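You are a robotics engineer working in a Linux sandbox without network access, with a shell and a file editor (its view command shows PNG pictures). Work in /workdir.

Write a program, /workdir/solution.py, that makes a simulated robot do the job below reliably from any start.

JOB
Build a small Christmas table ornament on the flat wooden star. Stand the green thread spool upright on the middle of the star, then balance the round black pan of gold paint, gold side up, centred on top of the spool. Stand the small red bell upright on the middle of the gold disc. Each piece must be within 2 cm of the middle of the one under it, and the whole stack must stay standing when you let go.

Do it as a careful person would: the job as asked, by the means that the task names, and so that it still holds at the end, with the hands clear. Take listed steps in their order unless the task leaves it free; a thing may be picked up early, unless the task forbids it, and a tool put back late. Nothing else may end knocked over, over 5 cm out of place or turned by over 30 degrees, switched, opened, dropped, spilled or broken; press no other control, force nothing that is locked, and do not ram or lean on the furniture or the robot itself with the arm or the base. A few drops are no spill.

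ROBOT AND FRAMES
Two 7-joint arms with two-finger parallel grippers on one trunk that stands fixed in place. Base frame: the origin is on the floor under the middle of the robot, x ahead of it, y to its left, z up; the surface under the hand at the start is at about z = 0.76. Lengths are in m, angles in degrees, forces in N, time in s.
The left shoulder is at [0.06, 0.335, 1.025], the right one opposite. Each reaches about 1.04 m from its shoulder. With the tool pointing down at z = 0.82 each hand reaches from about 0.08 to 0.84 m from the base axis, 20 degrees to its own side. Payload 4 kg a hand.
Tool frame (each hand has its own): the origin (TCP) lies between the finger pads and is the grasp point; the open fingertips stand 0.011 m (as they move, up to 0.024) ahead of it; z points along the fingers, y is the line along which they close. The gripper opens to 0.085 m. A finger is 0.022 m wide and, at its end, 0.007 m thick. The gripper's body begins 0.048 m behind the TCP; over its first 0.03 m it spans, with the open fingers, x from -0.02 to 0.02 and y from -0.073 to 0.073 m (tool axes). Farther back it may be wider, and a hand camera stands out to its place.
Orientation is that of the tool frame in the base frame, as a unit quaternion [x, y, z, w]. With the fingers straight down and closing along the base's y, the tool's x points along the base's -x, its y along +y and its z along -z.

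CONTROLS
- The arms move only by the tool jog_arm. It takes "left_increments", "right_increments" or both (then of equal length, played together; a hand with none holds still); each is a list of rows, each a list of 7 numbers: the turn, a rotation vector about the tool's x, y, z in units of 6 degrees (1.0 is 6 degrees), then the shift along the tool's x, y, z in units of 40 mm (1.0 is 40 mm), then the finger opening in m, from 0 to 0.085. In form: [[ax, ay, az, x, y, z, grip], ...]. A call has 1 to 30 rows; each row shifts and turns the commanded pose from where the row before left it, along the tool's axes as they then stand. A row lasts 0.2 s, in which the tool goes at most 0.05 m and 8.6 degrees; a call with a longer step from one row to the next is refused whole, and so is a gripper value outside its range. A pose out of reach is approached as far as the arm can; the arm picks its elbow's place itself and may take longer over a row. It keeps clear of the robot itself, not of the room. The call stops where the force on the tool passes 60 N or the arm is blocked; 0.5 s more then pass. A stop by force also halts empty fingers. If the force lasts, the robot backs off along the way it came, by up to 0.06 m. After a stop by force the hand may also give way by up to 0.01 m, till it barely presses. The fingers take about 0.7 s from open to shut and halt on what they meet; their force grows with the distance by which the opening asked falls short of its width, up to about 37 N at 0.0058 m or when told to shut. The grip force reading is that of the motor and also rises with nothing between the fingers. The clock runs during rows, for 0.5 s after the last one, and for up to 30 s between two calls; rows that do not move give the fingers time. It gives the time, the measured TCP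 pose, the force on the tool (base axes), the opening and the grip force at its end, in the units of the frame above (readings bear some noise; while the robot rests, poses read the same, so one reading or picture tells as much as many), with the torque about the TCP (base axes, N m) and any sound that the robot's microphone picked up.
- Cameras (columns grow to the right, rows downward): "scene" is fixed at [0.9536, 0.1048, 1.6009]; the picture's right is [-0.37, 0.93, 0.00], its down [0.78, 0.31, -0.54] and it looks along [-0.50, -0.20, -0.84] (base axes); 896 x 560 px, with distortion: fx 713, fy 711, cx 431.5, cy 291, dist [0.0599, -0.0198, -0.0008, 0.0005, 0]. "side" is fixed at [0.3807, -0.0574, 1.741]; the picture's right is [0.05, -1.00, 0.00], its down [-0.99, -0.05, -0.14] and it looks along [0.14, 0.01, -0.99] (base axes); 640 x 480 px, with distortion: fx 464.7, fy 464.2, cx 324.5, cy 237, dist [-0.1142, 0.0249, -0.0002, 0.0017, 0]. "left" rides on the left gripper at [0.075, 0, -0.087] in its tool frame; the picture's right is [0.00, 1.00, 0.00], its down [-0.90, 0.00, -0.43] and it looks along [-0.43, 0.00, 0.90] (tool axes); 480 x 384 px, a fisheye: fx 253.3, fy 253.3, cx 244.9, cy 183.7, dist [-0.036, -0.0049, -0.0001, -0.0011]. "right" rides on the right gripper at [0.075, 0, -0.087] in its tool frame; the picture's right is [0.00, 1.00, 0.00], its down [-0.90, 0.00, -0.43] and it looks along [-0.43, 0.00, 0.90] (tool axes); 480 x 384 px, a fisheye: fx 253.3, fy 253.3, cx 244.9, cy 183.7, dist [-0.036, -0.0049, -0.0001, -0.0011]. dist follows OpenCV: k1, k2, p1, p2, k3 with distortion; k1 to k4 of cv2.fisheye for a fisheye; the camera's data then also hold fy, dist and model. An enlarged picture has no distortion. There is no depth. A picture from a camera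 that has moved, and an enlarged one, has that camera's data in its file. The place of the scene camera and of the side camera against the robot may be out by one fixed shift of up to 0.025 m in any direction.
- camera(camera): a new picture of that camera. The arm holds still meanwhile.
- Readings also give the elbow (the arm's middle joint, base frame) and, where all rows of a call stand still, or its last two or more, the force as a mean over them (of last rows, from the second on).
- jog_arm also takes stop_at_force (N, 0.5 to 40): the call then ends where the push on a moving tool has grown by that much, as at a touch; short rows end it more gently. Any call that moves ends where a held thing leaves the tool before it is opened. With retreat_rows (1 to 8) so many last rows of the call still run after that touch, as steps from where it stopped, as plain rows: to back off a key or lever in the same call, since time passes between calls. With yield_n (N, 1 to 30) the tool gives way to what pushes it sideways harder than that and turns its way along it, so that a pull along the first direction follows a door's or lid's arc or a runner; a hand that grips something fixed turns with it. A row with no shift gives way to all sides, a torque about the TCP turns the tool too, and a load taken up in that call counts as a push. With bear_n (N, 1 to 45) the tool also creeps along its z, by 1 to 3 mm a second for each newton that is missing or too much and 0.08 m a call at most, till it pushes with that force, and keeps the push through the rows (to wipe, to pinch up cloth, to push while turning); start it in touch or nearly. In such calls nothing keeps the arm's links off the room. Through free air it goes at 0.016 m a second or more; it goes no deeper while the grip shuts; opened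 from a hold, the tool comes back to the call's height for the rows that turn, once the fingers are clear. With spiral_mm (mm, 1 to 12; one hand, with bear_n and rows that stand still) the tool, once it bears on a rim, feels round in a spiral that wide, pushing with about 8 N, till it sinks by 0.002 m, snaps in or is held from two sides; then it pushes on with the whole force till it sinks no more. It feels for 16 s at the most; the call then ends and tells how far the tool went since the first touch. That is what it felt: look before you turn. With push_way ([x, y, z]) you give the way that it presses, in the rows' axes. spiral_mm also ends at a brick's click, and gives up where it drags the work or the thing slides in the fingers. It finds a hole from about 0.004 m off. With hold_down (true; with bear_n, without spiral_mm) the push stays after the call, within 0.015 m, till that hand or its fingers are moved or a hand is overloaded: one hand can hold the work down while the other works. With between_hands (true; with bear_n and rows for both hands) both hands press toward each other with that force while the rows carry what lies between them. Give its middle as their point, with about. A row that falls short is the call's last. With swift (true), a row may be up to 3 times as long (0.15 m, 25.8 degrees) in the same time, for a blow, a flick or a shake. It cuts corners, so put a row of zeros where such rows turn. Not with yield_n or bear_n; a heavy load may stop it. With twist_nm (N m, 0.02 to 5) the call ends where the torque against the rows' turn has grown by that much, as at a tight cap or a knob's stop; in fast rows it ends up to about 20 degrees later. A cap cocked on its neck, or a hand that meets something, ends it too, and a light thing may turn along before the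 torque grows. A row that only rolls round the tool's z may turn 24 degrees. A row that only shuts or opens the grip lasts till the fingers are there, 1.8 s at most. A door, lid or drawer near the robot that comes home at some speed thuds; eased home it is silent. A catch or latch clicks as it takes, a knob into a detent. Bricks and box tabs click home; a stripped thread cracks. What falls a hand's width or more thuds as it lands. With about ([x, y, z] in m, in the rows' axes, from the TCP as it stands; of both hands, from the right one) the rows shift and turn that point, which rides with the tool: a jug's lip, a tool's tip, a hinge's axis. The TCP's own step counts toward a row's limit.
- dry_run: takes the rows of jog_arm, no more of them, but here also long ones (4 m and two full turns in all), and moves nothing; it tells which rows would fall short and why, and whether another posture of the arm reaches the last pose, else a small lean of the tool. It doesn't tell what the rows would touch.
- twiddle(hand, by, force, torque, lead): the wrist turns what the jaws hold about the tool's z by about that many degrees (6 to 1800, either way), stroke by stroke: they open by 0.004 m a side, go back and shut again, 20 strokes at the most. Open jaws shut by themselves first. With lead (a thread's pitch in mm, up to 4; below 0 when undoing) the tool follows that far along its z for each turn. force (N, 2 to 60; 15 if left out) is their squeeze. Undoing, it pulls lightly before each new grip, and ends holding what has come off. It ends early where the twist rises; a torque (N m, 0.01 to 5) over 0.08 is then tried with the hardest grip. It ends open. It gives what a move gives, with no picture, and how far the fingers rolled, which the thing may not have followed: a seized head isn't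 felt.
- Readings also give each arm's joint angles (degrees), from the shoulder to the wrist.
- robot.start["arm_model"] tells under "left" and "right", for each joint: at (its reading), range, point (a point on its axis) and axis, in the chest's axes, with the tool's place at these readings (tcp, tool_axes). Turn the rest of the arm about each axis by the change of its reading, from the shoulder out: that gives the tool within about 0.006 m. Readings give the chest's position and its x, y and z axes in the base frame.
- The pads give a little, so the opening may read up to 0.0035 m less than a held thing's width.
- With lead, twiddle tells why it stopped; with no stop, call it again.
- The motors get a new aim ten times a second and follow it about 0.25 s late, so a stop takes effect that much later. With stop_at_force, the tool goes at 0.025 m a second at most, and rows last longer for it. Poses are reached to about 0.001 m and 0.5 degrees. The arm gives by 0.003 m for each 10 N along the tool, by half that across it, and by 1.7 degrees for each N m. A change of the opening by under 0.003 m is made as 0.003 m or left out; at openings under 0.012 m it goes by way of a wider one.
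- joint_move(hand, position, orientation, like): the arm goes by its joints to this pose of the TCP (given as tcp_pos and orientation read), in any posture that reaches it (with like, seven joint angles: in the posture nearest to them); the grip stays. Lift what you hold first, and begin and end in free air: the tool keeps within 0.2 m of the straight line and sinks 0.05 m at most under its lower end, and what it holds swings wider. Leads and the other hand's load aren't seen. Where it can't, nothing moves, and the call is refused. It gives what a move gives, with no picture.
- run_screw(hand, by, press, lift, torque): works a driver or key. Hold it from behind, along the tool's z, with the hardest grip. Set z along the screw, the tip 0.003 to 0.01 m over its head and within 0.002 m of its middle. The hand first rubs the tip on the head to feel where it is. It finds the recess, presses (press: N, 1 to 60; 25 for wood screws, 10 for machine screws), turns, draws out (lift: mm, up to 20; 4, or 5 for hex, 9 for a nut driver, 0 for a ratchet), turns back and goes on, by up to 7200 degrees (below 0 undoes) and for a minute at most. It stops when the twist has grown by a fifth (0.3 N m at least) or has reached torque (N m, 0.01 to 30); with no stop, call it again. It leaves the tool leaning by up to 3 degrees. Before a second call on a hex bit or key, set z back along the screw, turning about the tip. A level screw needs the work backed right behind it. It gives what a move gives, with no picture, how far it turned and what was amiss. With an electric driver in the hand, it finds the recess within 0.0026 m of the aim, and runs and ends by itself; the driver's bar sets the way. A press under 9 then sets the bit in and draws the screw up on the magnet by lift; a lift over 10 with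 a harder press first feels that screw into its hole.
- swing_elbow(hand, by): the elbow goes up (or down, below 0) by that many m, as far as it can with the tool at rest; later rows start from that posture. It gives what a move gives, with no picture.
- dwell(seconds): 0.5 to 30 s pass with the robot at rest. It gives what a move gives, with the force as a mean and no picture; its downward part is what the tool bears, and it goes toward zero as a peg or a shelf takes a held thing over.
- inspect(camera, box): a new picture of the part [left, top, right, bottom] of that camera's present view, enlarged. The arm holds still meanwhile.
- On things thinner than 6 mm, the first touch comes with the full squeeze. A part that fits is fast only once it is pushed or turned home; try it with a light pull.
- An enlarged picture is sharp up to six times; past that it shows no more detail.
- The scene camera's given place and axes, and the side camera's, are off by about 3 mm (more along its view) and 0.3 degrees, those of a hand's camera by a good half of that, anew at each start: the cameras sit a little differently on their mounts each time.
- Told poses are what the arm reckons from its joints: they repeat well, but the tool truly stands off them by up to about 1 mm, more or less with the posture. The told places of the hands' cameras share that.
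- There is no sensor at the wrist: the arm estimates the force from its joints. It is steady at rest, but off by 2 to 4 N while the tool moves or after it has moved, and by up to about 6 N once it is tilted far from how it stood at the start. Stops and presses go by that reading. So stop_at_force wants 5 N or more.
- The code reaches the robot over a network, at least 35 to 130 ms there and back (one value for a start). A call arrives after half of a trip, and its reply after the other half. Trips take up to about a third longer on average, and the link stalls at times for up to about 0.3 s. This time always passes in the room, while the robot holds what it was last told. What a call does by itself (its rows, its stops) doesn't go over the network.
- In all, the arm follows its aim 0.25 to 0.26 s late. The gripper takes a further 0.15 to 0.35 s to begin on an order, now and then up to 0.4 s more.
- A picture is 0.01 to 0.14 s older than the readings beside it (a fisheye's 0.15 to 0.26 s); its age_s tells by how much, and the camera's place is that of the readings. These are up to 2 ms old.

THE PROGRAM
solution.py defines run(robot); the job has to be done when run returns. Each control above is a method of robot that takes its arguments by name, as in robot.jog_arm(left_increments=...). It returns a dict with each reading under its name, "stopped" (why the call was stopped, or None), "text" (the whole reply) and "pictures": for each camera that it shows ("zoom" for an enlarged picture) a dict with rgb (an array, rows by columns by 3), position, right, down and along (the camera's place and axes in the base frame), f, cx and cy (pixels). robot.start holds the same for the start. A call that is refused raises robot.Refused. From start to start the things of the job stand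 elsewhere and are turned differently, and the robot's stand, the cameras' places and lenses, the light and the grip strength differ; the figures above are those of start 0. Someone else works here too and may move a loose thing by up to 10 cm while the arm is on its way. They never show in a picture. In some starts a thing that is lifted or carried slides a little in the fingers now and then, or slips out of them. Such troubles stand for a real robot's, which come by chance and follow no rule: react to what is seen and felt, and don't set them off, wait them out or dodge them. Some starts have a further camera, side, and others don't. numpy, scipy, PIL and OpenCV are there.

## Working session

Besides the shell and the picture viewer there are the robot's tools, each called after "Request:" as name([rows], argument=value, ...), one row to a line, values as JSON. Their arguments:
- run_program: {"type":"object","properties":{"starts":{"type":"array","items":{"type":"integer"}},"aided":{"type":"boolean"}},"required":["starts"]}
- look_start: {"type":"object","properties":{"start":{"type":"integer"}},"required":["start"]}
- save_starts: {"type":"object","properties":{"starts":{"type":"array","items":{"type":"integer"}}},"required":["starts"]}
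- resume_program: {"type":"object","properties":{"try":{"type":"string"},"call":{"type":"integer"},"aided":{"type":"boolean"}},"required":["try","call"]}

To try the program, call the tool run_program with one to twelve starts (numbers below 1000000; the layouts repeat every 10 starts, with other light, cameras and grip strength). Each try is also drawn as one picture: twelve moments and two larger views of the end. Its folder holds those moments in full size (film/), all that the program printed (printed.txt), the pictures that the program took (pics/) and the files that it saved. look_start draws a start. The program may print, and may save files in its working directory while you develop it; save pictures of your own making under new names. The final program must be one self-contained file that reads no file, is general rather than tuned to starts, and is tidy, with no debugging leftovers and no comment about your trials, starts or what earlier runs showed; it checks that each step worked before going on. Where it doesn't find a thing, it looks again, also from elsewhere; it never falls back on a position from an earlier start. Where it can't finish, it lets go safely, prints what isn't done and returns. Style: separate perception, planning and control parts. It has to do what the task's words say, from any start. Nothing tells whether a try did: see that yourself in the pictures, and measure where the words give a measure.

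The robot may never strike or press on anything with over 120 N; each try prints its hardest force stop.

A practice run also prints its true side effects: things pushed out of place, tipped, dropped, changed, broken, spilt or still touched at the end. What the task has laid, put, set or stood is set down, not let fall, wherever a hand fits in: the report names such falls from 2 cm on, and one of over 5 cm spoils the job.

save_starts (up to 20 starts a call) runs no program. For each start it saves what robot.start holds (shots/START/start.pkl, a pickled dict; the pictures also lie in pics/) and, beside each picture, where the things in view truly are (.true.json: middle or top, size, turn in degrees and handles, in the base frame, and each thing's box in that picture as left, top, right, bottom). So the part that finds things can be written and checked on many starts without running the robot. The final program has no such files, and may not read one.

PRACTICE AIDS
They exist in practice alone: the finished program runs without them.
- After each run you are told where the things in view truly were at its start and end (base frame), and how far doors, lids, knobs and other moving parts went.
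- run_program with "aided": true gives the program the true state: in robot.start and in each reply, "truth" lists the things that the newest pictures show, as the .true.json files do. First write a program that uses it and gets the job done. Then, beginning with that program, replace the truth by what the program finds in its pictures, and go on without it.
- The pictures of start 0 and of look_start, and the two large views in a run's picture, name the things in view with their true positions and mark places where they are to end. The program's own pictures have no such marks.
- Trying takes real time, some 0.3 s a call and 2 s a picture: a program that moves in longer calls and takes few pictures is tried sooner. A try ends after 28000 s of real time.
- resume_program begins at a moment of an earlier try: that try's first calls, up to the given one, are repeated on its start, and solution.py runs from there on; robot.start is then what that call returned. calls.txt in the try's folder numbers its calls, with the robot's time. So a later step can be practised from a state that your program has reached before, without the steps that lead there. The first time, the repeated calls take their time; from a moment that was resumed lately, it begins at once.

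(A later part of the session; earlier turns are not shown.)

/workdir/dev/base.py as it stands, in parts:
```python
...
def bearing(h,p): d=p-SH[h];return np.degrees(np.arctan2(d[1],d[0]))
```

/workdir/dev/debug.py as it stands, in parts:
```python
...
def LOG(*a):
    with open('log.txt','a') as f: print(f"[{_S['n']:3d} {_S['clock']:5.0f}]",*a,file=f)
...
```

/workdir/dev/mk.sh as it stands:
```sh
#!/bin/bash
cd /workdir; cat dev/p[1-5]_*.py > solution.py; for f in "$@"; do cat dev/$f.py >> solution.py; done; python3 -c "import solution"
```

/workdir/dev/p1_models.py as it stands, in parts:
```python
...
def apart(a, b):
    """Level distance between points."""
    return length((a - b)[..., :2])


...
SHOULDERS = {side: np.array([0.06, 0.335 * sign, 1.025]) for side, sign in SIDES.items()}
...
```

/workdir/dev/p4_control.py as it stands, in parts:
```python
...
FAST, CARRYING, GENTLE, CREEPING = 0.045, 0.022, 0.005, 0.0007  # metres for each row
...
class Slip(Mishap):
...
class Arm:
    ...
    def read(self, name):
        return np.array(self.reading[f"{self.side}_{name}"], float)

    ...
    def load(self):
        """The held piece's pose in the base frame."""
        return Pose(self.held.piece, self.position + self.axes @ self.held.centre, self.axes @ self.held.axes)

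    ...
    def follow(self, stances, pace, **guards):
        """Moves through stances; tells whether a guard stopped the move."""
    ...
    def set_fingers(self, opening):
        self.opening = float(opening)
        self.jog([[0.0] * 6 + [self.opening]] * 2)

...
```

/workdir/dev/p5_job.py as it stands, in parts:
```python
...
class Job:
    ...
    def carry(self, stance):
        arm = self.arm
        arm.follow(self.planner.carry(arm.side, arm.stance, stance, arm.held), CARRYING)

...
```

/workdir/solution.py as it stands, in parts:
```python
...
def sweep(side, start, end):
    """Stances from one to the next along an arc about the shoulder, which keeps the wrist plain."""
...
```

Request:
run_program(starts=[10,11,14,19], aided=true)

```text
start 10: the program ran to its end; ended at 137 s after 112 calls; force stops 0; side effects: none; picture: runs/011_start10/film.png
truly, at the start (base frame, m): thread spool middle [0.716, 0.105, 0.781], turned -147.0 degrees; wooden star middle [0.448, 0.084, 0.762], turned 33.0 degrees; gold paint pan middle [0.767, -0.194, 0.766], turned 148.0 degrees; bell ornament middle [0.53, -0.099, 0.769], turned 8.0 degrees; gift tag middle [0.715, -0.305, 0.76], its own corners [[0.674, -0.27, 0.76], [0.667, -0.329, 0.76], [0.756, -0.34, 0.76], [0.763, -0.281, 0.76]], 100% lying open; gift tag middle [0.72, -0.21, 0.76], its own corners [[0.673, -0.184, 0.76], [0.678, -0.244, 0.76], [0.767, -0.236, 0.76], [0.762, -0.176, 0.76]], 100% lying open; ink pad lid middle [0.724, -0.43, 0.777], turned to -0.0 degrees (shut 0.0, open 150.0); ink pad middle [0.725, -0.43, 0.767], turned -90.0 degrees; paper burnisher middle [0.752, -0.085, 0.763], turned -4.0 degrees; bonbon charm middle [0.754, 0.44, 0.763], turned -117.0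 degrees
truly, at the end (base frame, m): thread spool middle [0.45, 0.08, 0.786], turned -127.0 degrees; wooden star middle [0.448, 0.085, 0.762], turned 33.0 degrees; gold paint pan middle [0.45, 0.08, 0.813], turned 168.0 degrees; bell ornament middle [0.45, 0.079, 0.828], turned -11.0 degrees
truly, parts that move: ink pad lid turns from 0 (shut) to 150 (open) degrees: -0 at the start, -0 to -0 on the way, -0 at the end
Looking again: the thread spool is no longer where it was
The ornament stands.

start 11: the program ran to its end; ended at 155 s after 114 calls; force stops 0; side effects: none; picture: runs/011_start11/film.png
truly, at the start (base frame, m): thread spool middle [0.721, -0.003, 0.781], turned 142.0 degrees; wooden star middle [0.546, -0.217, 0.762], turned 59.0 degrees; gold paint pan middle [0.546, -0.387, 0.765], turned 19.0 degrees; bell ornament middle [0.465, 0.13, 0.769], turned -173.0 degrees; gift tag middle [0.67, -0.26, 0.76], its own corners [[0.623, -0.234, 0.76], [0.628, -0.294, 0.76], [0.717, -0.286, 0.76], [0.712, -0.226, 0.76]], 100% lying open; gift tag middle [0.665, -0.355, 0.76], its own corners [[0.624, -0.32, 0.76], [0.617, -0.379, 0.76], [0.706, -0.39, 0.76], [0.713, -0.331, 0.76]], 100% lying open; paper burnisher middle [0.702, -0.135, 0.763], turned -4.0 degrees; ink pad lid middle [0.674, -0.48, 0.777], turned to -0.0 degrees (shut 0.0, open 150.0); ink pad middle [0.675, -0.48, 0.767], turned -90.0 degrees; creasing pen middle [0.71, -0.074, 0.765], turned 6.0 degrees; star stamp middle [0.79, -0.38, 0.79], turned -98.0 degrees; glue stick cap middle [0.85, -0.17, 0.831], turned -90.0 degrees; glue stick middle [0.85, -0.17, 0.797], turned -90.0 degrees
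truly, at the end (base frame, m): thread spool middle [0.552, -0.22, 0.786], turned 150.0 degrees; wooden star middle [0.546, -0.217, 0.762], turned 59.0 degrees; gold paint pan middle [0.551, -0.219, 0.813], turned 54.0 degrees; bell ornament middle [0.551, -0.219, 0.828], turned -178.0 degrees; gift tag middle [0.665, -0.355, 0.76], its own corners [[0.624, -0.32, 0.76], [0.617, -0.379, 0.76], [0.706, -0.39, 0.76], [0.713, -0.331, 0.76]], 100% lying open; gift tag middle [0.67, -0.26, 0.76], its own corners [[0.623, -0.234, 0.76], [0.628, -0.294, 0.76], [0.717, -0.286, 0.76], [0.712, -0.226, 0.76]], 100% lying open; ink pad lid middle [0.674, -0.48, 0.777], turned to -0.0 degrees (shut 0.0, open 150.0); ink pad middle [0.675, -0.48, 0.767], turned -90.0 degrees; bonbon charm middle [0.704, 0.39, 0.763], turned -117.0 degrees
truly, parts that move: ink pad lid turns from 0 (shut) to 150 (open) degrees: -0 at the start, -0 to -0 on the way, -0 at the end
The ornament stands.

start 14: the program ran to its end; ended at 135 s after 107 calls; force stops 0; side effects: none; picture: runs/011_start14/film.png
truly, at the start (base frame, m): thread spool middle [0.748, 0.177, 0.781], turned -73.0 degrees; wooden star middle [0.414, 0.021, 0.762], turned 80.0 degrees; gold paint pan middle [0.41, -0.246, 0.765], turned -110.0 degrees; bell ornament middle [0.403, -0.163, 0.769], turned -110.0 degrees; creasing pen middle [0.71, 0.026, 0.765], turned 6.0 degrees; gift tag middle [0.67, -0.16, 0.76], its own corners [[0.623, -0.134, 0.76], [0.628, -0.194, 0.76], [0.717, -0.186, 0.76], [0.712, -0.126, 0.76]], 100% lying open; striped card middle [0.775, 0.305, 0.76], its own corners [[0.625, 0.414, 0.76], [0.623, 0.2, 0.76], [0.92, 0.196, 0.76], [0.922, 0.411, 0.76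]], 100% lying open; gift tag middle [0.665, -0.255, 0.76], its own corners [[0.624, -0.22, 0.76], [0.617, -0.279, 0.76], [0.706, -0.29, 0.76], [0.713, -0.231, 0.76]], 100% lying open; paper burnisher middle [0.702, -0.035, 0.763], turned -4.0 degrees; ruler middle [0.814, 0.295, 0.761], turned -91.0 degrees; bonbon charm middle [0.704, 0.49, 0.763], turned -117.0 degrees; ink pad lid middle [0.674, -0.38, 0.777], turned to -0.0 degrees (shut 0.0, open 150.0); ink pad middle [0.675, -0.38, 0.767], turned -90.0 degrees
truly, at the end (base frame, m): thread spool middle [0.418, 0.02, 0.786], turned -131.0 degrees; wooden star middle [0.414, 0.021, 0.762], turned 80.0 degrees; gold paint pan middle [0.42, 0.019, 0.813], turned -64.0 degrees; bell ornament middle [0.423, 0.018, 0.828], turned -92.0 degrees; ink pad lid middle [0.674, -0.38, 0.777], turned to -0.0 degrees (shut 0.0, open 150.0); ink pad middle [0.675, -0.38, 0.767], turned -90.0 degrees; gift tag middle [0.665, -0.255, 0.76], its own corners [[0.624, -0.22, 0.76], [0.617, -0.279, 0.76], [0.706, -0.29, 0.76], [0.713, -0.231, 0.76]], 100% lying open
truly, parts that move: ink pad lid turns from 0 (shut) to 150 (open) degrees: -0 at the start, -0 to -0 on the way, -0 at the end
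The ornament stands.

start 19: the program ran to its end; ended at 133 s after 99 calls; force stops 0; side effects: none; picture: runs/011_start19/film.png
truly, at the start (base frame, m): thread spool middle [0.563, 0.086, 0.781], turned 5.0 degrees; wooden star middle [0.628, -0.165, 0.763], turned -115.0 degrees; gold paint pan middle [0.339, -0.211, 0.765], turned -76.0 degrees; bell ornament middle [0.433, 0.035, 0.769], turned 72.0 degrees; gift tag middle [0.62, -0.21, 0.76], its own corners [[0.573, -0.184, 0.76], [0.578, -0.244, 0.76], [0.667, -0.236, 0.76], [0.662, -0.176, 0.76]], 100% lying open; gift tag middle [0.615, -0.305, 0.76], its own corners [[0.574, -0.27, 0.76], [0.567, -0.329, 0.76], [0.656, -0.34, 0.76], [0.663, -0.281, 0.76]], 100% lying open; paper burnisher middle [0.652, -0.085, 0.763], turned -4.0 degrees; creasing pen middle [0.66, -0.024, 0.765], turned 6.0 degrees; ink pad lid middle [0.624, -0.43, 0.777], turned to -0.0 degrees (shut 0.0, open 150.0); star stamp middle [0.74, -0.33, 0.79], turned -98.0 degrees; glue stick cap middle [0.8, -0.12, 0.831], turned -90.0 degrees; ink pad middle [0.625, -0.43, 0.767], turned -90.0 degrees; glue stick middle [0.8, -0.12, 0.797], turned -90.0 degrees; eraser middle [0.785, -0.035, 0.765], turned -70.0 degrees; striped card middle [0.725, 0.255, 0.76], its own corners [[0.575, 0.364, 0.76], [0.573, 0.15, 0.76], [0.87, 0.146, 0.76], [0.872, 0.361, 0.76]], 100% lying open; wrapped sweet middle [0.885, -0.145, 0.766], turned -105.0 degrees
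truly, at the end (base frame, m): thread spool middle [0.624, -0.166, 0.786], turned -61.0 degrees; wooden star middle [0.629, -0.168, 0.762], turned -116.0 degrees; gold paint pan middle [0.624, -0.165, 0.813], turned -62.0 degrees; bell ornament middle [0.623, -0.165, 0.828], turned 58.0 degrees; gift tag middle [0.615, -0.305, 0.76], its own corners [[0.574, -0.27, 0.76], [0.567, -0.329, 0.76], [0.656, -0.34, 0.76], [0.663, -0.281, 0.76]], 100% lying open; ink pad lid middle [0.624, -0.43, 0.777], turned to -0.0 degrees (shut 0.0, open 150.0); ink pad middle [0.625, -0.43, 0.767], turned -90.0 degrees; gift tag middle [0.62, -0.211, 0.76], its own corners [[0.573, -0.185, 0.76], [0.578, -0.245, 0.76], [0.668, -0.237, 0.76], [0.662, -0.177, 0.76]], 100% lying open; bonbon charm middle [0.654, 0.44, 0.763], turned -117.0 degrees
truly, parts that move: ink pad lid turns from 0 (shut) to 150 (open) degrees: -0 at the start, -0 to -0 on the way, -0 at the end
The ornament stands.
```

```bash
cd /workdir && dev/mk.sh && cat > dev/mess.py <<'E'


# ---- development harness: lets pieces go to practise the recovery ----
MOST_STEPS=200
_DROPS={'thread spool':%(spool)s,'paint pan':%(pan)s,'bell':%(bell)s}
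_rng=None
_carry=Job.carry
def _drop(arm):
    piece,arm.held=arm.held.piece,None
    arm.set_fingers(arm.read('grip_width')+0.012)
    raise Slip(piece)
def _messy(self,stance):
    global _rng
    arm=self.arm;todo=_DROPS[arm.held.piece.name]
    if _rng is None: _rng=np.random.default_rng(int(arm.robot.start['pictures']['scene']['rgb'].sum())+%(seed)s)
    if not todo or arm.load.tilt>15 or sys._getframe(1).f_code.co_name=='put_aside': return _carry(self,stance)
    kind=todo[0];final=sys._getframe(1).f_code.co_name=='stack'
    if kind=='late' and not final: return _carry(self,stance)
    todo.pop(0);LOG('DROP',kind,arm.held.piece.name)
    route=self.planner.carry(arm.side,arm.stance,stance,arm.held)
    n=int(_rng.integers(1,len(route)))
    arm.follow(route[:n],CARRYING)
    if kind=='tip':
        s=arm.stance;s[4]=55 if apart(s[:3],SHOULDERS[arm.side])>0.56 else -35;s[2]+=0.01
        s[3]=bearing(arm.side,s)+_rng.uniform(-15,15)
        arm.follow(sweep(arm.side,arm.stance,s),CARRYING)
    _drop(arm)
Job.carry=_messy
import sys
E
cat > dev/mess.sh <<'E'
#!/bin/bash
# mess.sh "spool kinds" "pan kinds" "bell kinds" seed
cd /workdir; python3 - "$@" <<'P'
import sys
a=sys.argv[1:]
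open('dev/_mess.py','w').write(open('dev/mess.py').read()%dict(spool=a[0].split(),pan=a[1].split(),bell=a[2].split(),seed=a[3]))
P
dev/mk.sh debug _mess $5
E
chmod +x dev/mess.sh
```

```text
(no output)
```

Request:
run_program(starts=[102])

```text
start 102: the program ran to its end; ended at 134 s after 99 calls; force stops 0; side effects: none; picture: runs/012_start102/film.png
truly, at the start (base frame, m): thread spool middle [0.651, 0.161, 0.781], turned 166.0 degrees; wooden star middle [0.525, -0.031, 0.762], turned 62.0 degrees; gold paint pan middle [0.578, 0.094, 0.765], turned 114.0 degrees; bell ornament middle [0.601, -0.222, 0.769], turned -169.0 degrees; gift tag middle [0.72, -0.21, 0.76], its own corners [[0.673, -0.184, 0.76], [0.678, -0.244, 0.76], [0.767, -0.236, 0.76], [0.762, -0.176, 0.76]], 100% lying open; gift tag middle [0.715, -0.305, 0.76], its own corners [[0.674, -0.27, 0.76], [0.667, -0.329, 0.76], [0.756, -0.34, 0.76], [0.763, -0.281, 0.76]], 100% lying open; ink pad lid middle [0.724, -0.43, 0.777], turned to -0.0 degrees (shut 0.0, open 150.0); paper burnisher middle [0.752, -0.085, 0.763], turned -4.0 degrees; ink pad middle [0.725, -0.43, 0.767], turned -90.0 degrees; bonbon charm middle [0.754, 0.44, 0.763], turned -117.0 degrees; striped card middle [0.825, 0.254, 0.76], its own corners [[0.675, 0.364, 0.76], [0.673, 0.15, 0.76], [0.97, 0.146, 0.76], [0.972, 0.361, 0.76]], 100% lying open; creasing pen middle [0.76, -0.024, 0.765], turned 6.0 degrees
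truly, at the end (base frame, m): thread spool middle [0.529, -0.035, 0.786], turned 97.0 degrees; wooden star middle [0.525, -0.031, 0.762], turned 62.0 degrees; gold paint pan middle [0.53, -0.036, 0.813], turned 101.0 degrees; bell ornament middle [0.529, -0.033, 0.828], turned -125.0 degrees
truly, parts that move: ink pad lid turns from 0 (shut) to 150 (open) degrees: -0 at the start, -0 to -0 on the way, -0 at the end
The ornament stands.
```

```bash
cd /workdir; ls dev runs; wc -l dev/p*.py; cat dev/mk.sh dev/mess.sh; cat dev/p1_models.py
```

```text
dev:
base.py
debug.py
ed.py
lg.sh
lj.sh
mess.py
mess.sh
mk.sh
mont.py
noside.py
old3.txt
old5.txt
ov.py
p1_models.py
p2_perception.py
p3_planning.py
p4_control.py
p5_job.py
t1.py
t2.py
t3.py
t4.py
t_coarse.py

runs:
002_start6
003_start3
003_start4
003_start6
004_start2
005_start2
006_start4
007_start4
008_start1
008_start4
009_start0
009_start2
009_start3
009_start5
009_start6
009_start7
009_start8
009_start9
010_start0
010_start9
011_start10
011_start11
011_start14
011_start19
012_start102
  248 dev/p1_models.py
  487 dev/p2_perception.py
  360 dev/p3_planning.py
  182 dev/p4_control.py
  341 dev/p5_job.py
 1618 total
#!/bin/bash
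cd /workdir; cat dev/p[1-5]_*.py > solution.py; for f in "$@"; do cat dev/$f.py >> solution.py; done; python3 -c "import solution"
#!/bin/bash
# mess.sh "spool kinds" "pan kinds" "bell kinds" seed
cd /workdir; python3 - "$@" <<'P'
import sys
a=sys.argv[1:]
open('dev/_mess.py','w').write(open('dev/mess.py').read()%dict(spool=a[0].split(),pan=a[1].split(),bell=a[2].split(),seed=a[3]))
P
dev/mk.sh debug _mess $5
"""Stacks the spool on the wooden star, the paint pan on the spool and the bell on the pan.

Parts: models (shapes and frames), perception, planning, control and the job itself.
Lengths are in metres and angles in degrees, in the base frame unless said otherwise.
"""
from contextlib import contextmanager, suppress
from dataclasses import dataclass, replace
from functools import cached_property

import cv2
import numpy as np
from scipy.ndimage import maximum_filter, maximum_filter1d
from scipy.spatial.transform import Rotation

# =============================================================================
# Models
# =============================================================================

TABLE_Z = 0.76
UP = np.array([0.0, 0.0, 1.0])


def sin(degrees):
    return np.sin(np.radians(degrees))


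def cos(degrees):
    return np.cos(np.radians(degrees))


def wrap(degrees):
    return (degrees + 180) % 360 - 180


def length(vectors):
    return np.linalg.norm(vectors, axis=-1)


def unit(vectors):
    return vectors / (length(vectors)[..., None] + 1e-12)


def heading(vectors):
    return np.degrees(np.arctan2(vectors[..., 1], vectors[..., 0]))


def angle_between(a, b):
    return np.degrees(np.arccos(np.clip(np.sum(unit(a) * unit(b), axis=-1), -1, 1)))


def apart(a, b):
    """Level distance between points."""
    return length((a - b)[..., :2])


def at_height(point, z):
    return np.array([point[0], point[1], z])


def turned_part(*rings):
    """Corner points of a convex solid of revolution, given as (radius, height) rings."""
    angles = np.arange(0, 360, 10)
    return np.vstack([np.column_stack([r * cos(angles), r * sin(angles), np.full(angles.size, z)])
                      for r, z in rings])


def star_arms(outer, inner, thickness):
    """Corner points of the five convex arms of a flat star."""
    return [np.array([[r * cos(tip + off), r * sin(tip + off), z] for z in (0, thickness)
                      for r, off in ((inner, -36), (outer, 0), (inner, 36), (inner / 2, 180))])
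            for tip in range(0, 360, 72)]


@dataclass(frozen=True, eq=False)
class Piece:
    name: str
    radius: float
    height: float
    parts: list              # (colour, corners of a convex part), measured from the foot's middle
    rest_tilts: tuple        # tilts at which it can lie on the table
    tolerance: float = 0.0   # accepted offset from the middle of the piece under it
    rights_from: float = 0.0  # tilt from which it settles upright by itself
    grip_height: tuple = ()  # where the pads hold it above its foot: (standing, tipped)
    grip_width: tuple = ()   # its width there: (standing, tipped)
    grip_depth: tuple = ()   # how far the fingertips pass that place: (standing, tipped)
    squeeze: float = 0.004   # how much narrower than the piece the fingers are told to close

    @cached_property
    def centred_parts(self):
        return [(colour, corners - UP * self.height / 2) for colour, corners in self.parts]

    @property
    def extent(self):
        return np.hypot(self.radius, self.height / 2)


STAR = Piece("wooden star", 0.045, 0.005,
             [("wood", arm) for arm in star_arms(0.044, 0.023, 0.005)], (0,))
SPOOL = Piece("thread spool", 0.014, 0.043,
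              [("white", turned_part((0.0133, 0), (0.014, 0.001), (0.014, 0.005))),
               ("green", turned_part((0.012, 0.005), (0.012, 0.038))),
               ("white", turned_part((0.014, 0.038), (0.014, 0.042), (0.0133, 0.043)))],
              (0, 90, 180), tolerance=0.011, rights_from=12,
              grip_height=(0.0405, 0.0405), grip_width=(0.0276, 0.0276), grip_depth=(0.018, 0.011))
PAN = Piece("paint pan", 0.029, 0.011,
            [("black", turned_part((0.029, 0))),
             ("gloss", turned_part((0.029, 0), (0.029, 0.011))),
             ("black", turned_part((0.029, 0.011))),
             ("gold", turned_part((0.0263, 0.0105)))],
            (0, 90, 180), tolerance=0.007, rights_from=72,
            grip_height=(0.007, 0.0055), grip_width=(0.0575, 0.0575), grip_depth=(0.006, 0.008))
BELL = Piece("bell", 0.011, 0.018,
             [("red", turned_part((0.0108, 0), (0.0078, 0.005))),
              ("red", turned_part((0.0078, 0.005), (0.0066, 0.0135), (0.0035, 0.018)))],
             (0, 107, 180), tolerance=0.014, rights_from=30,
             grip_height=(0.008, 0.002), grip_width=(0.0155, 0.019), grip_depth=(0.004, 0.006),
             squeeze=0.0035)
ORDER = (STAR, SPOOL, PAN, BELL)


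@dataclass(frozen=True, eq=False)
class Pose:
    """Where a piece is: its middle, its axes (z runs from foot to top) and how well it was seen."""
    piece: Piece
    centre: np.ndarray
    axes: np.ndarray
    quality: float = 0.0

    @staticmethod
    def resting(piece, place, tilt=0.0, towards=0.0, level=TABLE_Z):
        """The piece on a level surface, its top tilted towards the given heading."""
        axes = Rotation.from_euler("ZY", [towards, tilt], degrees=True).as_matrix()
        return Pose(piece, at_height(place, 0.0), axes).set_on(level)

    @property
    def axis(self):
        return self.axes[:, 2]

    @property
    def tilt(self):
        return angle_between(self.axis, UP)

    @cached_property
    def parts(self):
        return [(colour, self.centre + corners @ self.axes.T)
                for colour, corners in self.piece.centred_parts]

    @property
    def bottom(self):
        return min(corners[:, 2].min() for _, corners in self.parts)

    @property
    def top(self):
        return max(corners[:, 2].max() for _, corners in self.parts)

    def set_on(self, level):
        return replace(self, centre=self.centre + UP * (level - self.bottom))

    def levelled(self):
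        """The same pose, standing square if it nearly stands on one of its ends."""
        end = UP * np.sign(self.axis[2])
        if angle_between(self.axis, end) > 10:
            return self
        return replace(self, axes=Rotation.from_rotvec(np.cross(self.axis, end)).as_matrix() @ self.axes)

    def distance(self, points):
        """Signed distance of points from the cylinder that encloses the piece."""
        local = (points - self.centre) @ self.axes
        out = np.stack([length(local[..., :2]) - self.piece.radius,
                        np.abs(local[..., 2]) - self.piece.height / 2], axis=-1)
        return length(np.maximum(out, 0)) + np.minimum(out.max(axis=-1), 0)


SIDES = {"left": 1, "right": -1}
SHOULDERS = {side: np.array([0.06, 0.335 * sign, 1.025]) for side, sign in SIDES.items()}
UPPER_ARM, FOREARM, WRIST_TO_TCP = 0.421, 0.314, 0.310
FARTHEST = 1.0          # level reach from a shoulder
FINGER_HALF_WIDTH = 0.011
WIDE_OPEN = 0.085

# A stance is a tool pose with a level closing line: [x, y, z, yaw, lean]. The yaw is the heading
# of the camera's side of the hand; a positive lean tips the fingers from straight down that way.
PARKED = {side: np.array([0.33, 0.335 * sign, 1.0, 0.0, 0.0]) for side, sign in SIDES.items()}


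def tool_axes(yaw, lean):
    yaw, lean = np.broadcast_arrays(yaw, lean)
    x = np.stack([cos(yaw) * cos(lean), sin(yaw) * cos(lean), sin(lean)], axis=-1)
    z = np.stack([cos(yaw) * sin(lean), sin(yaw) * sin(lean), -cos(lean)], axis=-1)
    return np.stack([x, np.cross(z, x), z], axis=-1)


def stance_axes(stances):
    return tool_axes(stances[..., 3], stances[..., 4])


def stances_at(places, tool_point, yaw, lean):
    """Stances that bring a point of the tool frame to the given places."""
    tcp = places - tool_axes(yaw, lean) @ tool_point
    return np.stack(np.broadcast_arrays(*np.moveaxis(tcp, -1, 0), yaw, lean), axis=-1)


def raised(stances, by):
    return stances + np.multiply.outer(by, [0, 0, 1, 0, 0])


def from_tool(stances, points):
    """Points of the tool frame in the base frame, for each stance."""
    return stances[..., None, :3] + points @ np.swapaxes(stance_axes(stances), -1, -2)


def fingertip(opening):
    """How far the fingertips stand ahead of the TCP; they swing forward as they close."""
    return np.interp(opening, [0.0, 0.02, 0.04, 0.058, 0.07, 0.085],
                     [0.0243, 0.0241, 0.0223, 0.0193, 0.0161, 0.0108])


def finger_pads(position, axes, opening):
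    """The fingers' ends as a pose, so that a picture's model can show what they hide."""
    pads = [("black", np.array([[x, side * (opening / 2 + y), z] for x in (-FINGER_HALF_WIDTH, FINGER_HALF_WIDTH)
                                for y in (0.001, 0.008) for z in (0.0, 0.04)])) for side in (-1, 1)]
    return Pose(Piece("fingers", 0.0, 0.0, pads, ()), position + axes[:, 2] * (fingertip(opening) - 0.04), axes)


def hand_balls(opening):
    """Balls (x, y, z, radius) that cover the hand in the tool frame: the fingers' and the rest."""
    tip, half = fingertip(opening), opening / 2
    finger = [(x, half + 0.004, tip - 0.004, 0.004) for x in (-0.007, 0.0, 0.007)]
    finger += [(x, half + 0.007, tip - back, 0.007) for x in (-0.005, 0.005) for back in (0.014, 0.03)]
    body = [(0, half + 0.011, tip - 0.053, 0.013), (0, half + 0.026, tip - 0.056, 0.012),
            (0, 0.062, -0.072, 0.016), (0, 0.016, -0.068, 0.021), (0, 0, -0.135, 0.048),
            (-0.046, 0.008, -0.094, 0.013), (0.080, 0.003, -0.102, 0.019)]
    return [np.vstack([balls, np.multiply(balls, [1, -1, 1, 1])]) for balls in (finger, body)]


def hand_depths(opening, lean):
    """How far the fingers and how far the rest of the hand reach below the TCP."""
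    body = hand_balls(opening)[1]
    fingers = fingertip(opening) * cos(lean) + FINGER_HALF_WIDTH * np.abs(sin(lean))
    return fingers, np.max(body[:, 3] - tool_axes(0.0, lean)[..., 2, :] @ body[:, :3].T, axis=-1)


def load_depth(held, lean):
    """How far a held piece, given in the tool frame, reaches below the TCP."""
    corners = np.vstack([corners for _, corners in held.parts])
    return -np.min(tool_axes(0.0, lean)[..., 2, :] @ corners.T, axis=-1)
```

```bash
cd /workdir; cat dev/p2*.py
```

```text
# =============================================================================
# Perception
# =============================================================================

TABLE_RGB = np.array([220.0, 145.0, 180.0])   # pictures are balanced so that the table reads this
CELL = 0.002                                  # the table is mapped on a grid of this pitch
GRID = np.stack(np.meshgrid(np.arange(0.2, 1.12, CELL), np.arange(-0.7, 0.8, CELL), [TABLE_Z],
                            indexing="ij"), axis=-1)[:, :, 0]
SURE, LIKELY = 0.74, 0.55                     # fit qualities


def ramp(values, zero, one):
    return np.clip((values - zero) / (one - zero), 0, 1)


def table_gain(rgb):
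    """Channel gains that undo brightness and colour cast, or None if too little table shows."""
    small = cv2.resize(rgb, None, fx=0.25, fy=0.25, interpolation=cv2.INTER_AREA).astype(float)
    r, g, b = small.transpose(2, 0, 1)
    table = (r > 90) & (g < 0.82 * r) & (g > 0.5 * r) & (b > 1.08 * g)
    return TABLE_RGB / np.median(small[table], axis=0) if table.mean() > 0.1 else None


def colour_maps(rgb):
    """How much each pixel of a balanced picture looks like each material, from 0 to 1."""
    r, g, b = rgb.transpose(2, 0, 1) + 4
    light = np.maximum(r, g)
    green = ramp(g / np.maximum(r, b), 1.0, 1.25) * ramp(g, 15, 30)
    red = ramp(g / r, 0.55, 0.25) * ramp(b / r, 0.64, 0.42) * ramp(r, 40, 70)
    dark = ramp(light, 125, 60) * (1 - np.maximum(green, red))
    grey = ramp(b / g, 0.75, 0.9) * ramp(g / r, 0.7, 0.78) * ramp(light, 205, 160) * (1 - green)
    return {
        "light": light,
        "table": (ramp(g / r, 0.46, 0.54) * ramp(g / r, 0.86, 0.78) * ramp(b / g, 1.06, 1.14)
                  * ramp(b / r, 1.02, 0.94) * ramp(r, 80, 110)),
        "green": green,
        "red": red,
        "black": np.maximum(dark, grey),
        "gloss": dark,
        "gold": (ramp(b / g, 1.12, 1.0) * ramp(g / r, 0.5, 0.62) * ramp(g / r, 1.15, 1.03)
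                 * ramp(light, 50, 100) * (1 - grey)),
        "white": (ramp(g / r, 0.72, 0.86) * ramp(b / g, 0.86, 0.95) * ramp(b / r, 1.14, 1.06)
                  * ramp(light, 95, 150)),
        "wood": (ramp(b / g, 0.98, 0.88) * ramp(b / g, 0.62, 0.78) * ramp(g / r, 0.68, 0.82)
                 * ramp(g / r, 1.08, 1.0) * ramp(light, 90, 140)),
    }


def lookup(image, pixels):
    """Bilinear values of an image at (column, row) positions; 0 outside of it."""
    flat = np.clip(pixels, -9, 9999).astype(np.float32).reshape(-1, 2)
    padded = np.pad(flat, ((0, 256 - len(flat) % 256), (0, 0))).reshape(-1, 256, 2)
    values = cv2.remap(image, padded, None, cv2.INTER_LINEAR)
    return values.ravel()[:len(flat)].reshape(pixels.shape[:-1])


def grid_lookup(table_map, points):
    return lookup(table_map, ((points - GRID[0, 0]) / CELL)[..., 1::-1])


def annulus(inner, outer):
    steps = np.arange(-int(outer / CELL), int(outer / CELL) + 1) * CELL
    radius = np.hypot(*np.meshgrid(steps, steps))
    return ((radius >= inner) & (radius <= outer)).astype(np.uint8)


def ring_mean(table_map, inner, outer):
    kernel = annulus(inner, outer).astype(np.float32)
    return cv2.filter2D(table_map, -1, kernel / kernel.sum())


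def depth_inside(mask):
    """Signed distance of each grid cell from the edge of a mask, positive inside."""
    inside, outside = (cv2.distanceTransform(m.astype(np.uint8), cv2.DIST_L2, 5) for m in (mask, ~mask))
    return np.clip((inside - outside) * CELL, -1, 1)


class Lens:
    """A camera's place and optics."""

    def __init__(self, picture):
        self.picture = picture
        self.position = np.array(picture["position"], float)
        self.axes = np.column_stack([picture["right"], picture["down"], picture["along"]])
        self.size = np.array(picture["rgb"].shape[1::-1])

    def project(self, points):
        picture = self.picture
        x, y, z = np.moveaxis((points - self.position) @ self.axes, -1, 0)
        k = picture.get("dist")
        if picture.get("model") == "fisheye":
            radius = np.hypot(x, y) + 1e-12
            angle = np.minimum(np.arctan2(radius, z), 1.6)
            scale = angle * np.polyval([*k[::-1], 1], angle ** 2) / radius
            u, v = x * scale, y * scale
        else:
            depth = np.maximum(z, np.hypot(x, y) / 3 + 1e-9)
            u, v = x / depth, y / depth
            if k is not None:
                r2 = np.minimum(u * u + v * v, 1.5)
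                scale = np.polyval([k[4], k[1], k[0], 1], r2)
                u, v = (u * scale + 2 * k[2] * u * v + k[3] * (r2 + 2 * u * u),
                        v * scale + 2 * k[3] * u * v + k[2] * (r2 + 2 * v * v))
        return np.stack([picture["cx"] + picture["f"] * u,
                         picture["cy"] + picture.get("fy", picture["f"]) * v], axis=-1)

    def box(self, centre, radius):
        """Left, top, right and bottom of a ball's image."""
        way = unit(centre - self.position)
        across = unit(np.cross(way, self.axes[:, 1]))
        angles = np.arange(0, 360, 30)[:, None]
        rim = self.project(centre + radius * (cos(angles) * across + sin(angles) * np.cross(way, across)))
        return np.concatenate([rim.min(axis=0), rim.max(axis=0)])

    def shows(self, centre, radius):
        box = self.box(centre, radius)
        return bool((box[:2] >= 0).all() and (box[2:] < self.size).all())

    def slide_to(self, points, z):
        """Points moved along their lines of sight to the given height."""
        rays = points - self.position
        return self.position + rays * ((z - self.position[2]) / np.minimum(rays[..., 2:], -1e-3))


class View(Lens):
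    """A picture, sorted into materials."""

    def __init__(self, picture, gain):
        super().__init__(picture)
        smooth = cv2.GaussianBlur(picture["rgb"].astype(np.float32), (0, 0),
                                  0.6 if "dist" in picture else 1.2)
        self.maps = colour_maps(smooth * np.float32(gain))

    def sample(self, colour, points):
        return lookup(self.maps[colour], self.project(points))

    def from_above(self, height, *colours):
        """Material maps laid out on the table's grid at a height; grazing sight is left out."""
        points = GRID + UP * height
        pixels = self.project(points)
        pixels[apart(points, self.position) > 2.6 * (self.position[2] - TABLE_Z)] = -9
        return [lookup(self.maps[colour], pixels) for colour in colours]

    @cached_property
    def bare_table(self):
        return self.from_above(0, "table")[0] > 0.5

    @cached_property
    def flat_depth(self):
        """How far each cell lies inside what looks flat: bare table or a sheet of paper."""
        pale = (self.from_above(0, "light")[0] > 170) & ~self.bare_table
        pale = cv2.morphologyEx(pale.astype(np.uint8), cv2.MORPH_CLOSE, annulus(0, 0.006))
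        sheets = cv2.dilate(cv2.erode(pale, annulus(0, 0.024)), annulus(0, 0.034))
        return depth_inside(cv2.medianBlur(sheets | self.bare_table, 3) > 0)

    def clearance(self, points):
        """Free room around points, as far as this picture shows flat ground through them."""
        ground = self.slide_to(points, TABLE_Z)
        nearness = (self.position[2] - points[..., 2]) / (self.position[2] - TABLE_Z)
        return np.where(nearness > 0.1, grid_lookup(self.flat_depth, ground) * nearness, -1.0)


def star_cues(view):
    wood, table = view.from_above(STAR.height, "wood", "table")
    best = np.zeros_like(wood)
    for turn in range(0, 72, 8):
        shape = np.zeros((61, 61), np.uint8)
        for _, corners in Pose.resting(STAR, (0, 0), towards=turn).parts:
            cv2.fillConvexPoly(shape, cv2.convexHull(np.int32(np.round(corners[:, :2] / CELL + 30))), 1)
        around = cv2.dilate(shape, annulus(0, 0.012)) - shape
        best = np.maximum(best, cv2.filter2D(wood, -1, shape / shape.sum() - around / around.sum()))
    return [best * ramp(ring_mean(table, 0.05, 0.07), 0.0, 0.1)]


def spool_cues(view):
    green, white = view.from_above(SPOOL.height / 2, "green", "white")
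    thread = ring_mean(green, 0, 0.006) - 3 * ring_mean(green, 0.036, 0.044)
    thread *= ramp(ring_mean(white, 0, 0.03), 0.0, 0.05)
    white, table = view.from_above(SPOOL.height, "white", "table")
    flange = ring_mean(white, 0.007, 0.012) ** 3 * (1 - ring_mean(np.maximum(white, table), 0, 0.002))
    return [thread, flange - 0.5 * ring_mean(white, 0.018, 0.024)]


def pan_cues(view):
    light, gold, black, table = view.from_above(PAN.height * 0.8, "light", "gold", "black", "table")
    beside_rim = np.minimum(1.3 * ring_mean(light, 0, 0.02), ring_mean(light, 0.038, 0.046))
    rim = ramp(ring_mean(light, 0.025, 0.029) / (beside_rim + 1), 0.95, 0.55)
    clear = ring_mean(np.maximum(table, ramp(light, 120, 170)), 0.042, 0.05)
    gold_side = ring_mean(gold, 0, 0.02) ** 2 * rim * ramp(clear, 0.3, 0.7)
    black_side = (ring_mean(black, 0, 0.024) + ring_mean(black, 0, 0.008)) / 2 * ramp(clear, 0.6, 0.9)
    return [gold_side, black_side]


def bell_cues(view):
    red, = view.from_above(BELL.height / 2, "red")
    return [ring_mean(red, 0, 0.007) - 1.5 * ring_mean(red, 0.018, 0.026)]


CUES = {STAR: star_cues, SPOOL: spool_cues, PAN: pan_cues, BELL: bell_cues}


def candidates(piece, view, near=None, within=0.0):
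    """The likeliest middles of a piece in a picture, as (score, point), best first."""
    found = []
    for cue in CUES[piece](view):
        if near is not None:
            cue = cue * (apart(GRID, view.slide_to(near, TABLE_Z + piece.height / 2)) < within)
        peaks = (cue == maximum_filter(cue, 21)) & (cue > 0.25)
        found += zip(cue[peaks], GRID[peaks] + UP * piece.height / 2)
    distinct = []
    for score, point in sorted(found, key=lambda item: -item[0]):
        if all(apart(point, other) > 0.006 for _, other in distinct):
            distinct.append((score, point))
    return distinct[:4]


def outline(pose, view, others):
    """Draws the piece into a view.

    Gives the visible edges as (points, pixels, normals, inner colour, outer colour), the picture
    of part numbers and the colour of each number. What other pieces hide is left out.
    """
    from_below = (view.position - pose.centre) @ pose.axis < 0
    parts = pose.parts[::-1] if from_below else pose.parts
    colours = ["ground"] + [colour for colour, _ in parts] + ["hidden"]
    labels = np.zeros(view.size[::-1], np.uint8)

    def paint(corners, number):
        pixels = view.project(corners)
        hull = cv2.convexHull(pixels.astype(np.float32), returnPoints=False)[:, 0]
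        cv2.fillConvexPoly(labels, np.int32(pixels[hull] * 16), number, shift=4)
        hull = np.append(hull, hull[0])
        return corners[hull], pixels[hull]

    hulls = [paint(corners, number) for number, (_, corners) in enumerate(parts, 1)]
    for other in others:
        nearer = length(other.centre - view.position) < length(pose.centre - view.position)
        if other.piece is not STAR and (nearer or pose.piece is STAR):
            for _, corners in other.parts:
                paint(corners + 0.002 * unit(corners - other.centre), len(colours) - 1)

    def label_at(pixels):
        inside = ((pixels > 1) & (pixels < view.size - 2)).all(axis=1)
        column, row = np.clip(np.round(pixels), 0, view.size - 1).astype(int).T
        return np.where(inside, labels[row, column], len(colours) - 1)

    spacing = np.ptp(view.box(pose.centre, pose.piece.extent)[::2]) / 24
    edges = []
    for number, (corners, pixels) in enumerate(hulls, 1):
        sides = np.diff(pixels, axis=0)
        run = np.concatenate([[0], np.cumsum(length(sides) + 1e-9)])
        place = np.interp(np.arange(0, run[-1], spacing), run, np.arange(len(run)))
        side, share = place.astype(int), place[:, None] % 1
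        points = corners[side] * (1 - share) + corners[side + 1] * share
        spots = view.project(points)
        normals = unit(sides[side] @ np.array([[0, -1], [1, 0]]))
        inner, outer = label_at(spots - 1.5 * normals), label_at(spots + 2 * normals)
        for behind in range(number):
            keep = (inner == number) & (outer == behind)
            if keep.any() and colours[behind] != colours[number]:
                edges.append((points[keep], spots[keep], normals[keep], colours[number], colours[behind]))
    return edges, labels, colours


def match_edges(edges, view, reach):
    """Seeks each model edge in the picture, up to `reach` to either side.

    Gives the model's points, the ways across the edge in space, the offsets and the contrasts.
    """
    matches = []
    for points, spots, normals, inner, outer in edges:
        moved = view.project(points[:, None] + 1e-4 * np.eye(3)) - spots[:, None]
        gradient = np.einsum("nij,nj->ni", moved, normals) / 1e-4
        pixels_per_metre = length(gradient)
        pitch = np.maximum(reach / 10 * pixels_per_metre, 0.7)
        steps = np.arange(-12, 13)
        line = spots[:, None] + (pitch[:, None] * steps)[..., None] * normals[:, None]
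        profile = lookup(view.maps[inner], line)
        if outer not in ("ground", "gloss"):
            profile = (profile - lookup(view.maps[outer], line)) / 2
        drop = np.maximum(profile[:, :-4] + profile[:, 1:-3] - profile[:, 3:-1] - profile[:, 4:], 0) / 2
        steps = steps[2:-2]
        peak = np.argmax(drop * np.exp(-(steps / 12) ** 2), axis=1)
        weight = drop ** 2 * (np.abs(steps - steps[peak, None]) <= 2) + 1e-9
        offset = weight @ steps / weight.sum(axis=1) * pitch / pixels_per_metre
        matches.append((points, unit(gradient), offset, drop[np.arange(len(peak)), peak]))
    return [np.concatenate(column) for column in zip(*matches)]


def fit_quality(pose, view, others):
    """From 0 to 1: how much of the model's edges and of its faces the picture bears out.

    A glossy face is not judged, since it may look black or mirror the table.
    """
    edges, labels, colours = outline(pose, view, others)
    edges = [edge for edge in edges if "gloss" not in edge[3:]]
    if sum(len(edge[0]) for edge in edges) < 12:
        return 0.0
    _, _, offset, contrast = match_edges(edges, view, 0.003)
    slack = 0.0005 + 0.02 * pose.piece.extent
    on_edge = np.mean(ramp(contrast, 0.08, 0.25) * np.exp(-(offset / slack) ** 2 / 2))
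    faces = [view.maps[colour][labels == number] for number, colour in enumerate(colours[1:-1], 1)
             if colour != "gloss"]
    return float(on_edge ** 0.7 * np.concatenate(faces).mean())


def fit(start, views, others, freedom, reaches=(0.008, 0.006, 0.004, 0.003, 0.002, 0.002)):
    """Moves a pose until its edges lie on those of the pictures.

    `freedom` holds the expected errors of the start: three shifts and three turns.
    """
    stiffness = 1 / np.concatenate([freedom[:3], np.radians(freedom[3:])]) ** 2
    pose = start
    for reach in reaches:
        moved = np.concatenate([pose.centre - start.centre,
                                Rotation.from_matrix(pose.axes @ start.axes.T).as_rotvec()])
        normal, pull = np.diag(stiffness), -stiffness * moved
        for view in views:
            edges = outline(pose, view, others)[0]
            if edges:
                points, ways, offset, contrast = match_edges(edges, view, reach)
                rows = np.hstack([ways, np.cross(points - pose.centre, ways)])
                weight = (ramp(contrast, 0.08, 0.4) / (1 + (offset / (0.4 * reach)) ** 2)
                          / (0.4 * reach) ** 2)
                normal += rows.T @ (rows * weight[:, None])
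                pull += rows.T @ (weight * offset)
        step = np.linalg.solve(normal, pull)
        pose = Pose(pose.piece, pose.centre + step[:3],
                    Rotation.from_rotvec(step[3:]).as_matrix() @ pose.axes)
    if len(views) == 1:
        return replace(pose, quality=fit_quality(pose, views[0], others))
    qualities = [fit(pose, [view], others, CAMERA_PLAY, (0.002,)).quality for view in views]
    return replace(pose, quality=np.mean(qualities))


SLIDING = (0.02, 0.02, 0.004, 1.0, 1.0, 40.0)
TUMBLING = (0.02, 0.02, 0.010, 20.0, 20.0, 40.0)
RESTING = (0.01, 0.01, 0.0003, 0.3, 0.3, 20.0)
HELD = (0.003, 0.003, 0.003, 6.0, 6.0, 6.0)
CAMERA_PLAY = (0.0004, 0.0004, 0.0004, 0.2, 0.2, 0.2)


def identify(piece, point, level, views, others):
    """The pose that best explains a piece seen at `point` in the first view, however it lies."""
    def guess(tilt, towards=0.0):
        pose = Pose.resting(piece, point, tilt, towards, level)
        return replace(pose, centre=views[0].slide_to(point, pose.centre[2]))

    def best_of(guesses, freedom):
        rough = [fit(pose, views, others, SLIDING, (0.012, 0.008, 0.004)) for pose in guesses]
        rough.sort(key=lambda pose: -pose.quality)
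        return max((fit(pose, views, others, freedom) for pose in rough[:3]),
                   key=lambda pose: pose.quality)

    if piece is STAR:
        return best_of([guess(0, turn) for turn in range(0, 72, 18)], SLIDING)
    standing = best_of([guess(0)], SLIDING)
    if standing.quality > 0.9:
        return standing
    tilts = (25, 55, 90, 150) if piece is PAN else piece.rest_tilts[1:2]
    leaning = [guess(tilt, towards) for tilt in tilts for towards in range(0, 360, 45)]
    tipped = best_of([guess(0), guess(180)] + leaning, TUMBLING)
    return tipped if tipped.quality > standing.quality + 0.05 else standing


def end_on(pose, view):
    """How squarely a view faces one of a piece's ends: the cosine, positive for its top."""
    return unit(view.position - pose.centre) @ pose.axis


def orient_spool(pose, view):
    """Turns the spool's model end for end if need be: only its top shows a bore."""
    side = np.sign(end_on(pose, view))
    end = pose.centre + side * pose.axis * SPOOL.height / 2
    bore, face = (view.sample("light", end + turned_part(*((r, 0) for r in radii)) @ pose.axes.T)
                  for radii in ((0.001, 0.002, 0.003, 0.004), (0.007, 0.009)))
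    has_bore = np.percentile(bore, 10) < 0.82 * np.median(face)
    return pose if has_bore == (side > 0) else replace(pose, axes=pose.axes * [1, -1, -1])


class Eyes:
    """Takes the pictures and keeps what they showed: the pieces' poses and the free room."""

    def __init__(self, robot):
        self.robot = robot
        self.fixed = [name for name in robot.start["pictures"] if name not in SIDES]
        self.poses = {}
        self.measured = set()       # pieces whose pose comes from close by
        self.last_places = {}
        self.gains = {}
        self.hand_views = []
        self.bare_table = np.zeros(GRID.shape[:2], bool)
        for name, picture in robot.start["pictures"].items():
            self.take_in(name, picture)

    def take_in(self, camera, picture):
        gain = table_gain(picture["rgb"])
        self.gains[camera] = self.gains.get(camera, np.ones(3)) if gain is None else gain
        view = View(picture, self.gains[camera])
        if camera in SIDES:
            self.hand_views = self.hand_views[-19:] + [view]
            self.bare_table |= view.bare_table
        return view

    def picture(self, camera):
        return self.take_in(camera, self.robot.camera(camera=camera)["pictures"][camera])

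    def enlarge(self, camera, lens, centre, radius):
        """An enlarged view round a point, or None if the point is out of the picture."""
        if not lens.shows(centre, radius / 5):
            return None
        box = np.clip(lens.box(centre, radius), 0, np.tile(lens.size, 2))
        reply = self.robot.inspect(camera=camera, box=[int(round(edge)) for edge in box])
        picture = reply["pictures"]["zoom"]
        gain = table_gain(picture["rgb"])
        return View(picture, self.gains[camera] if gain is None else gain)

    def others(self, piece):
        return [pose for other, pose in self.poses.items() if other is not piece]

    def recognise(self, piece, views, near, level=TABLE_Z):
        """The best pose for a piece about a place in enlarged views."""
        others = self.others(piece)
        best = identify(piece, near, level, views, others)
        if best.quality < SURE:
            stacked = TABLE_Z + sum(under.height for under in ORDER[:ORDER.index(piece)])
            levels = [TABLE_Z] + [stacked] * (piece in (PAN, BELL))
            for _, point in candidates(piece, views[0], near, 0.05)[:2]:
                for level in levels:
                    if best.quality < SURE:
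                        best = max(best, identify(piece, point, level, views, others),
                                   key=lambda pose: pose.quality)
        return best

    def sight(self, piece, wide_views, near=None):
        """Seeks a piece in current wide pictures and checks the likely places in enlarged ones."""
        leads = [(score, camera, point) for camera, view in wide_views.items()
                 for score, point in candidates(piece, view, near, 0.16)
                 if min(apart(point, SHOULDERS[side]) for side in SIDES) < FARTHEST]
        leads.sort(key=lambda lead: ramp(lead[2][0], 0.8, 1.0) - lead[0])
        best, refuted = None, []
        for _, camera, point in leads[:8]:
            if sum(apart(point, place) < 0.04 for place in refuted) > 1:
                continue
            view = self.enlarge(camera, wide_views[camera], point, piece.extent + 0.03)
            pose = view and self.recognise(piece, [view], point)
            if pose and pose.quality > (best.quality if best else LIKELY):
                best = pose
            if best and best.quality > SURE:
                break
            refuted.append(point)
        return best

    def keep(self, pose, measured=False):
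        if pose:
            self.poses[pose.piece], self.last_places[pose.piece] = pose, pose.centre
            self.measured = self.measured | {pose.piece} if measured else self.measured - {pose.piece}

    def lose(self, piece):
        self.poses.pop(piece, None)

    def note(self, pose):
        """Keeps a measured pose, set onto what it rests on; a poor one is forgotten instead."""
        if pose.quality < LIKELY:
            self.lose(pose.piece)
            return
        pose = pose.levelled()
        level = max([TABLE_Z] + [under.top for under in self.others(pose.piece)
                                 if apart(under.centre, pose.centre) < min(under.piece.radius, 0.03)
                                 and under.top < pose.bottom + 0.008 and pose.piece is not STAR])
        self.keep(pose.set_on(level) if pose.bottom < level + 0.007 else pose, measured=True)

    def clearance(self, points, newest=20):
        """The free room around points that any of the newest hand pictures vouches for."""
        return np.max([view.clearance(points) for view in self.hand_views[-newest:]], axis=0)

    def forget_room(self):
        self.hand_views = []

    def bare_depth(self):
        """How far each cell of the grid lies inside what has been seen as bare table."""
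        return depth_inside(cv2.medianBlur(self.bare_table.astype(np.uint8), 5) > 0)

    def near_edge(self):
        return GRID[np.argmax(self.bare_table.sum(axis=1) > 100), 0, 0]
```

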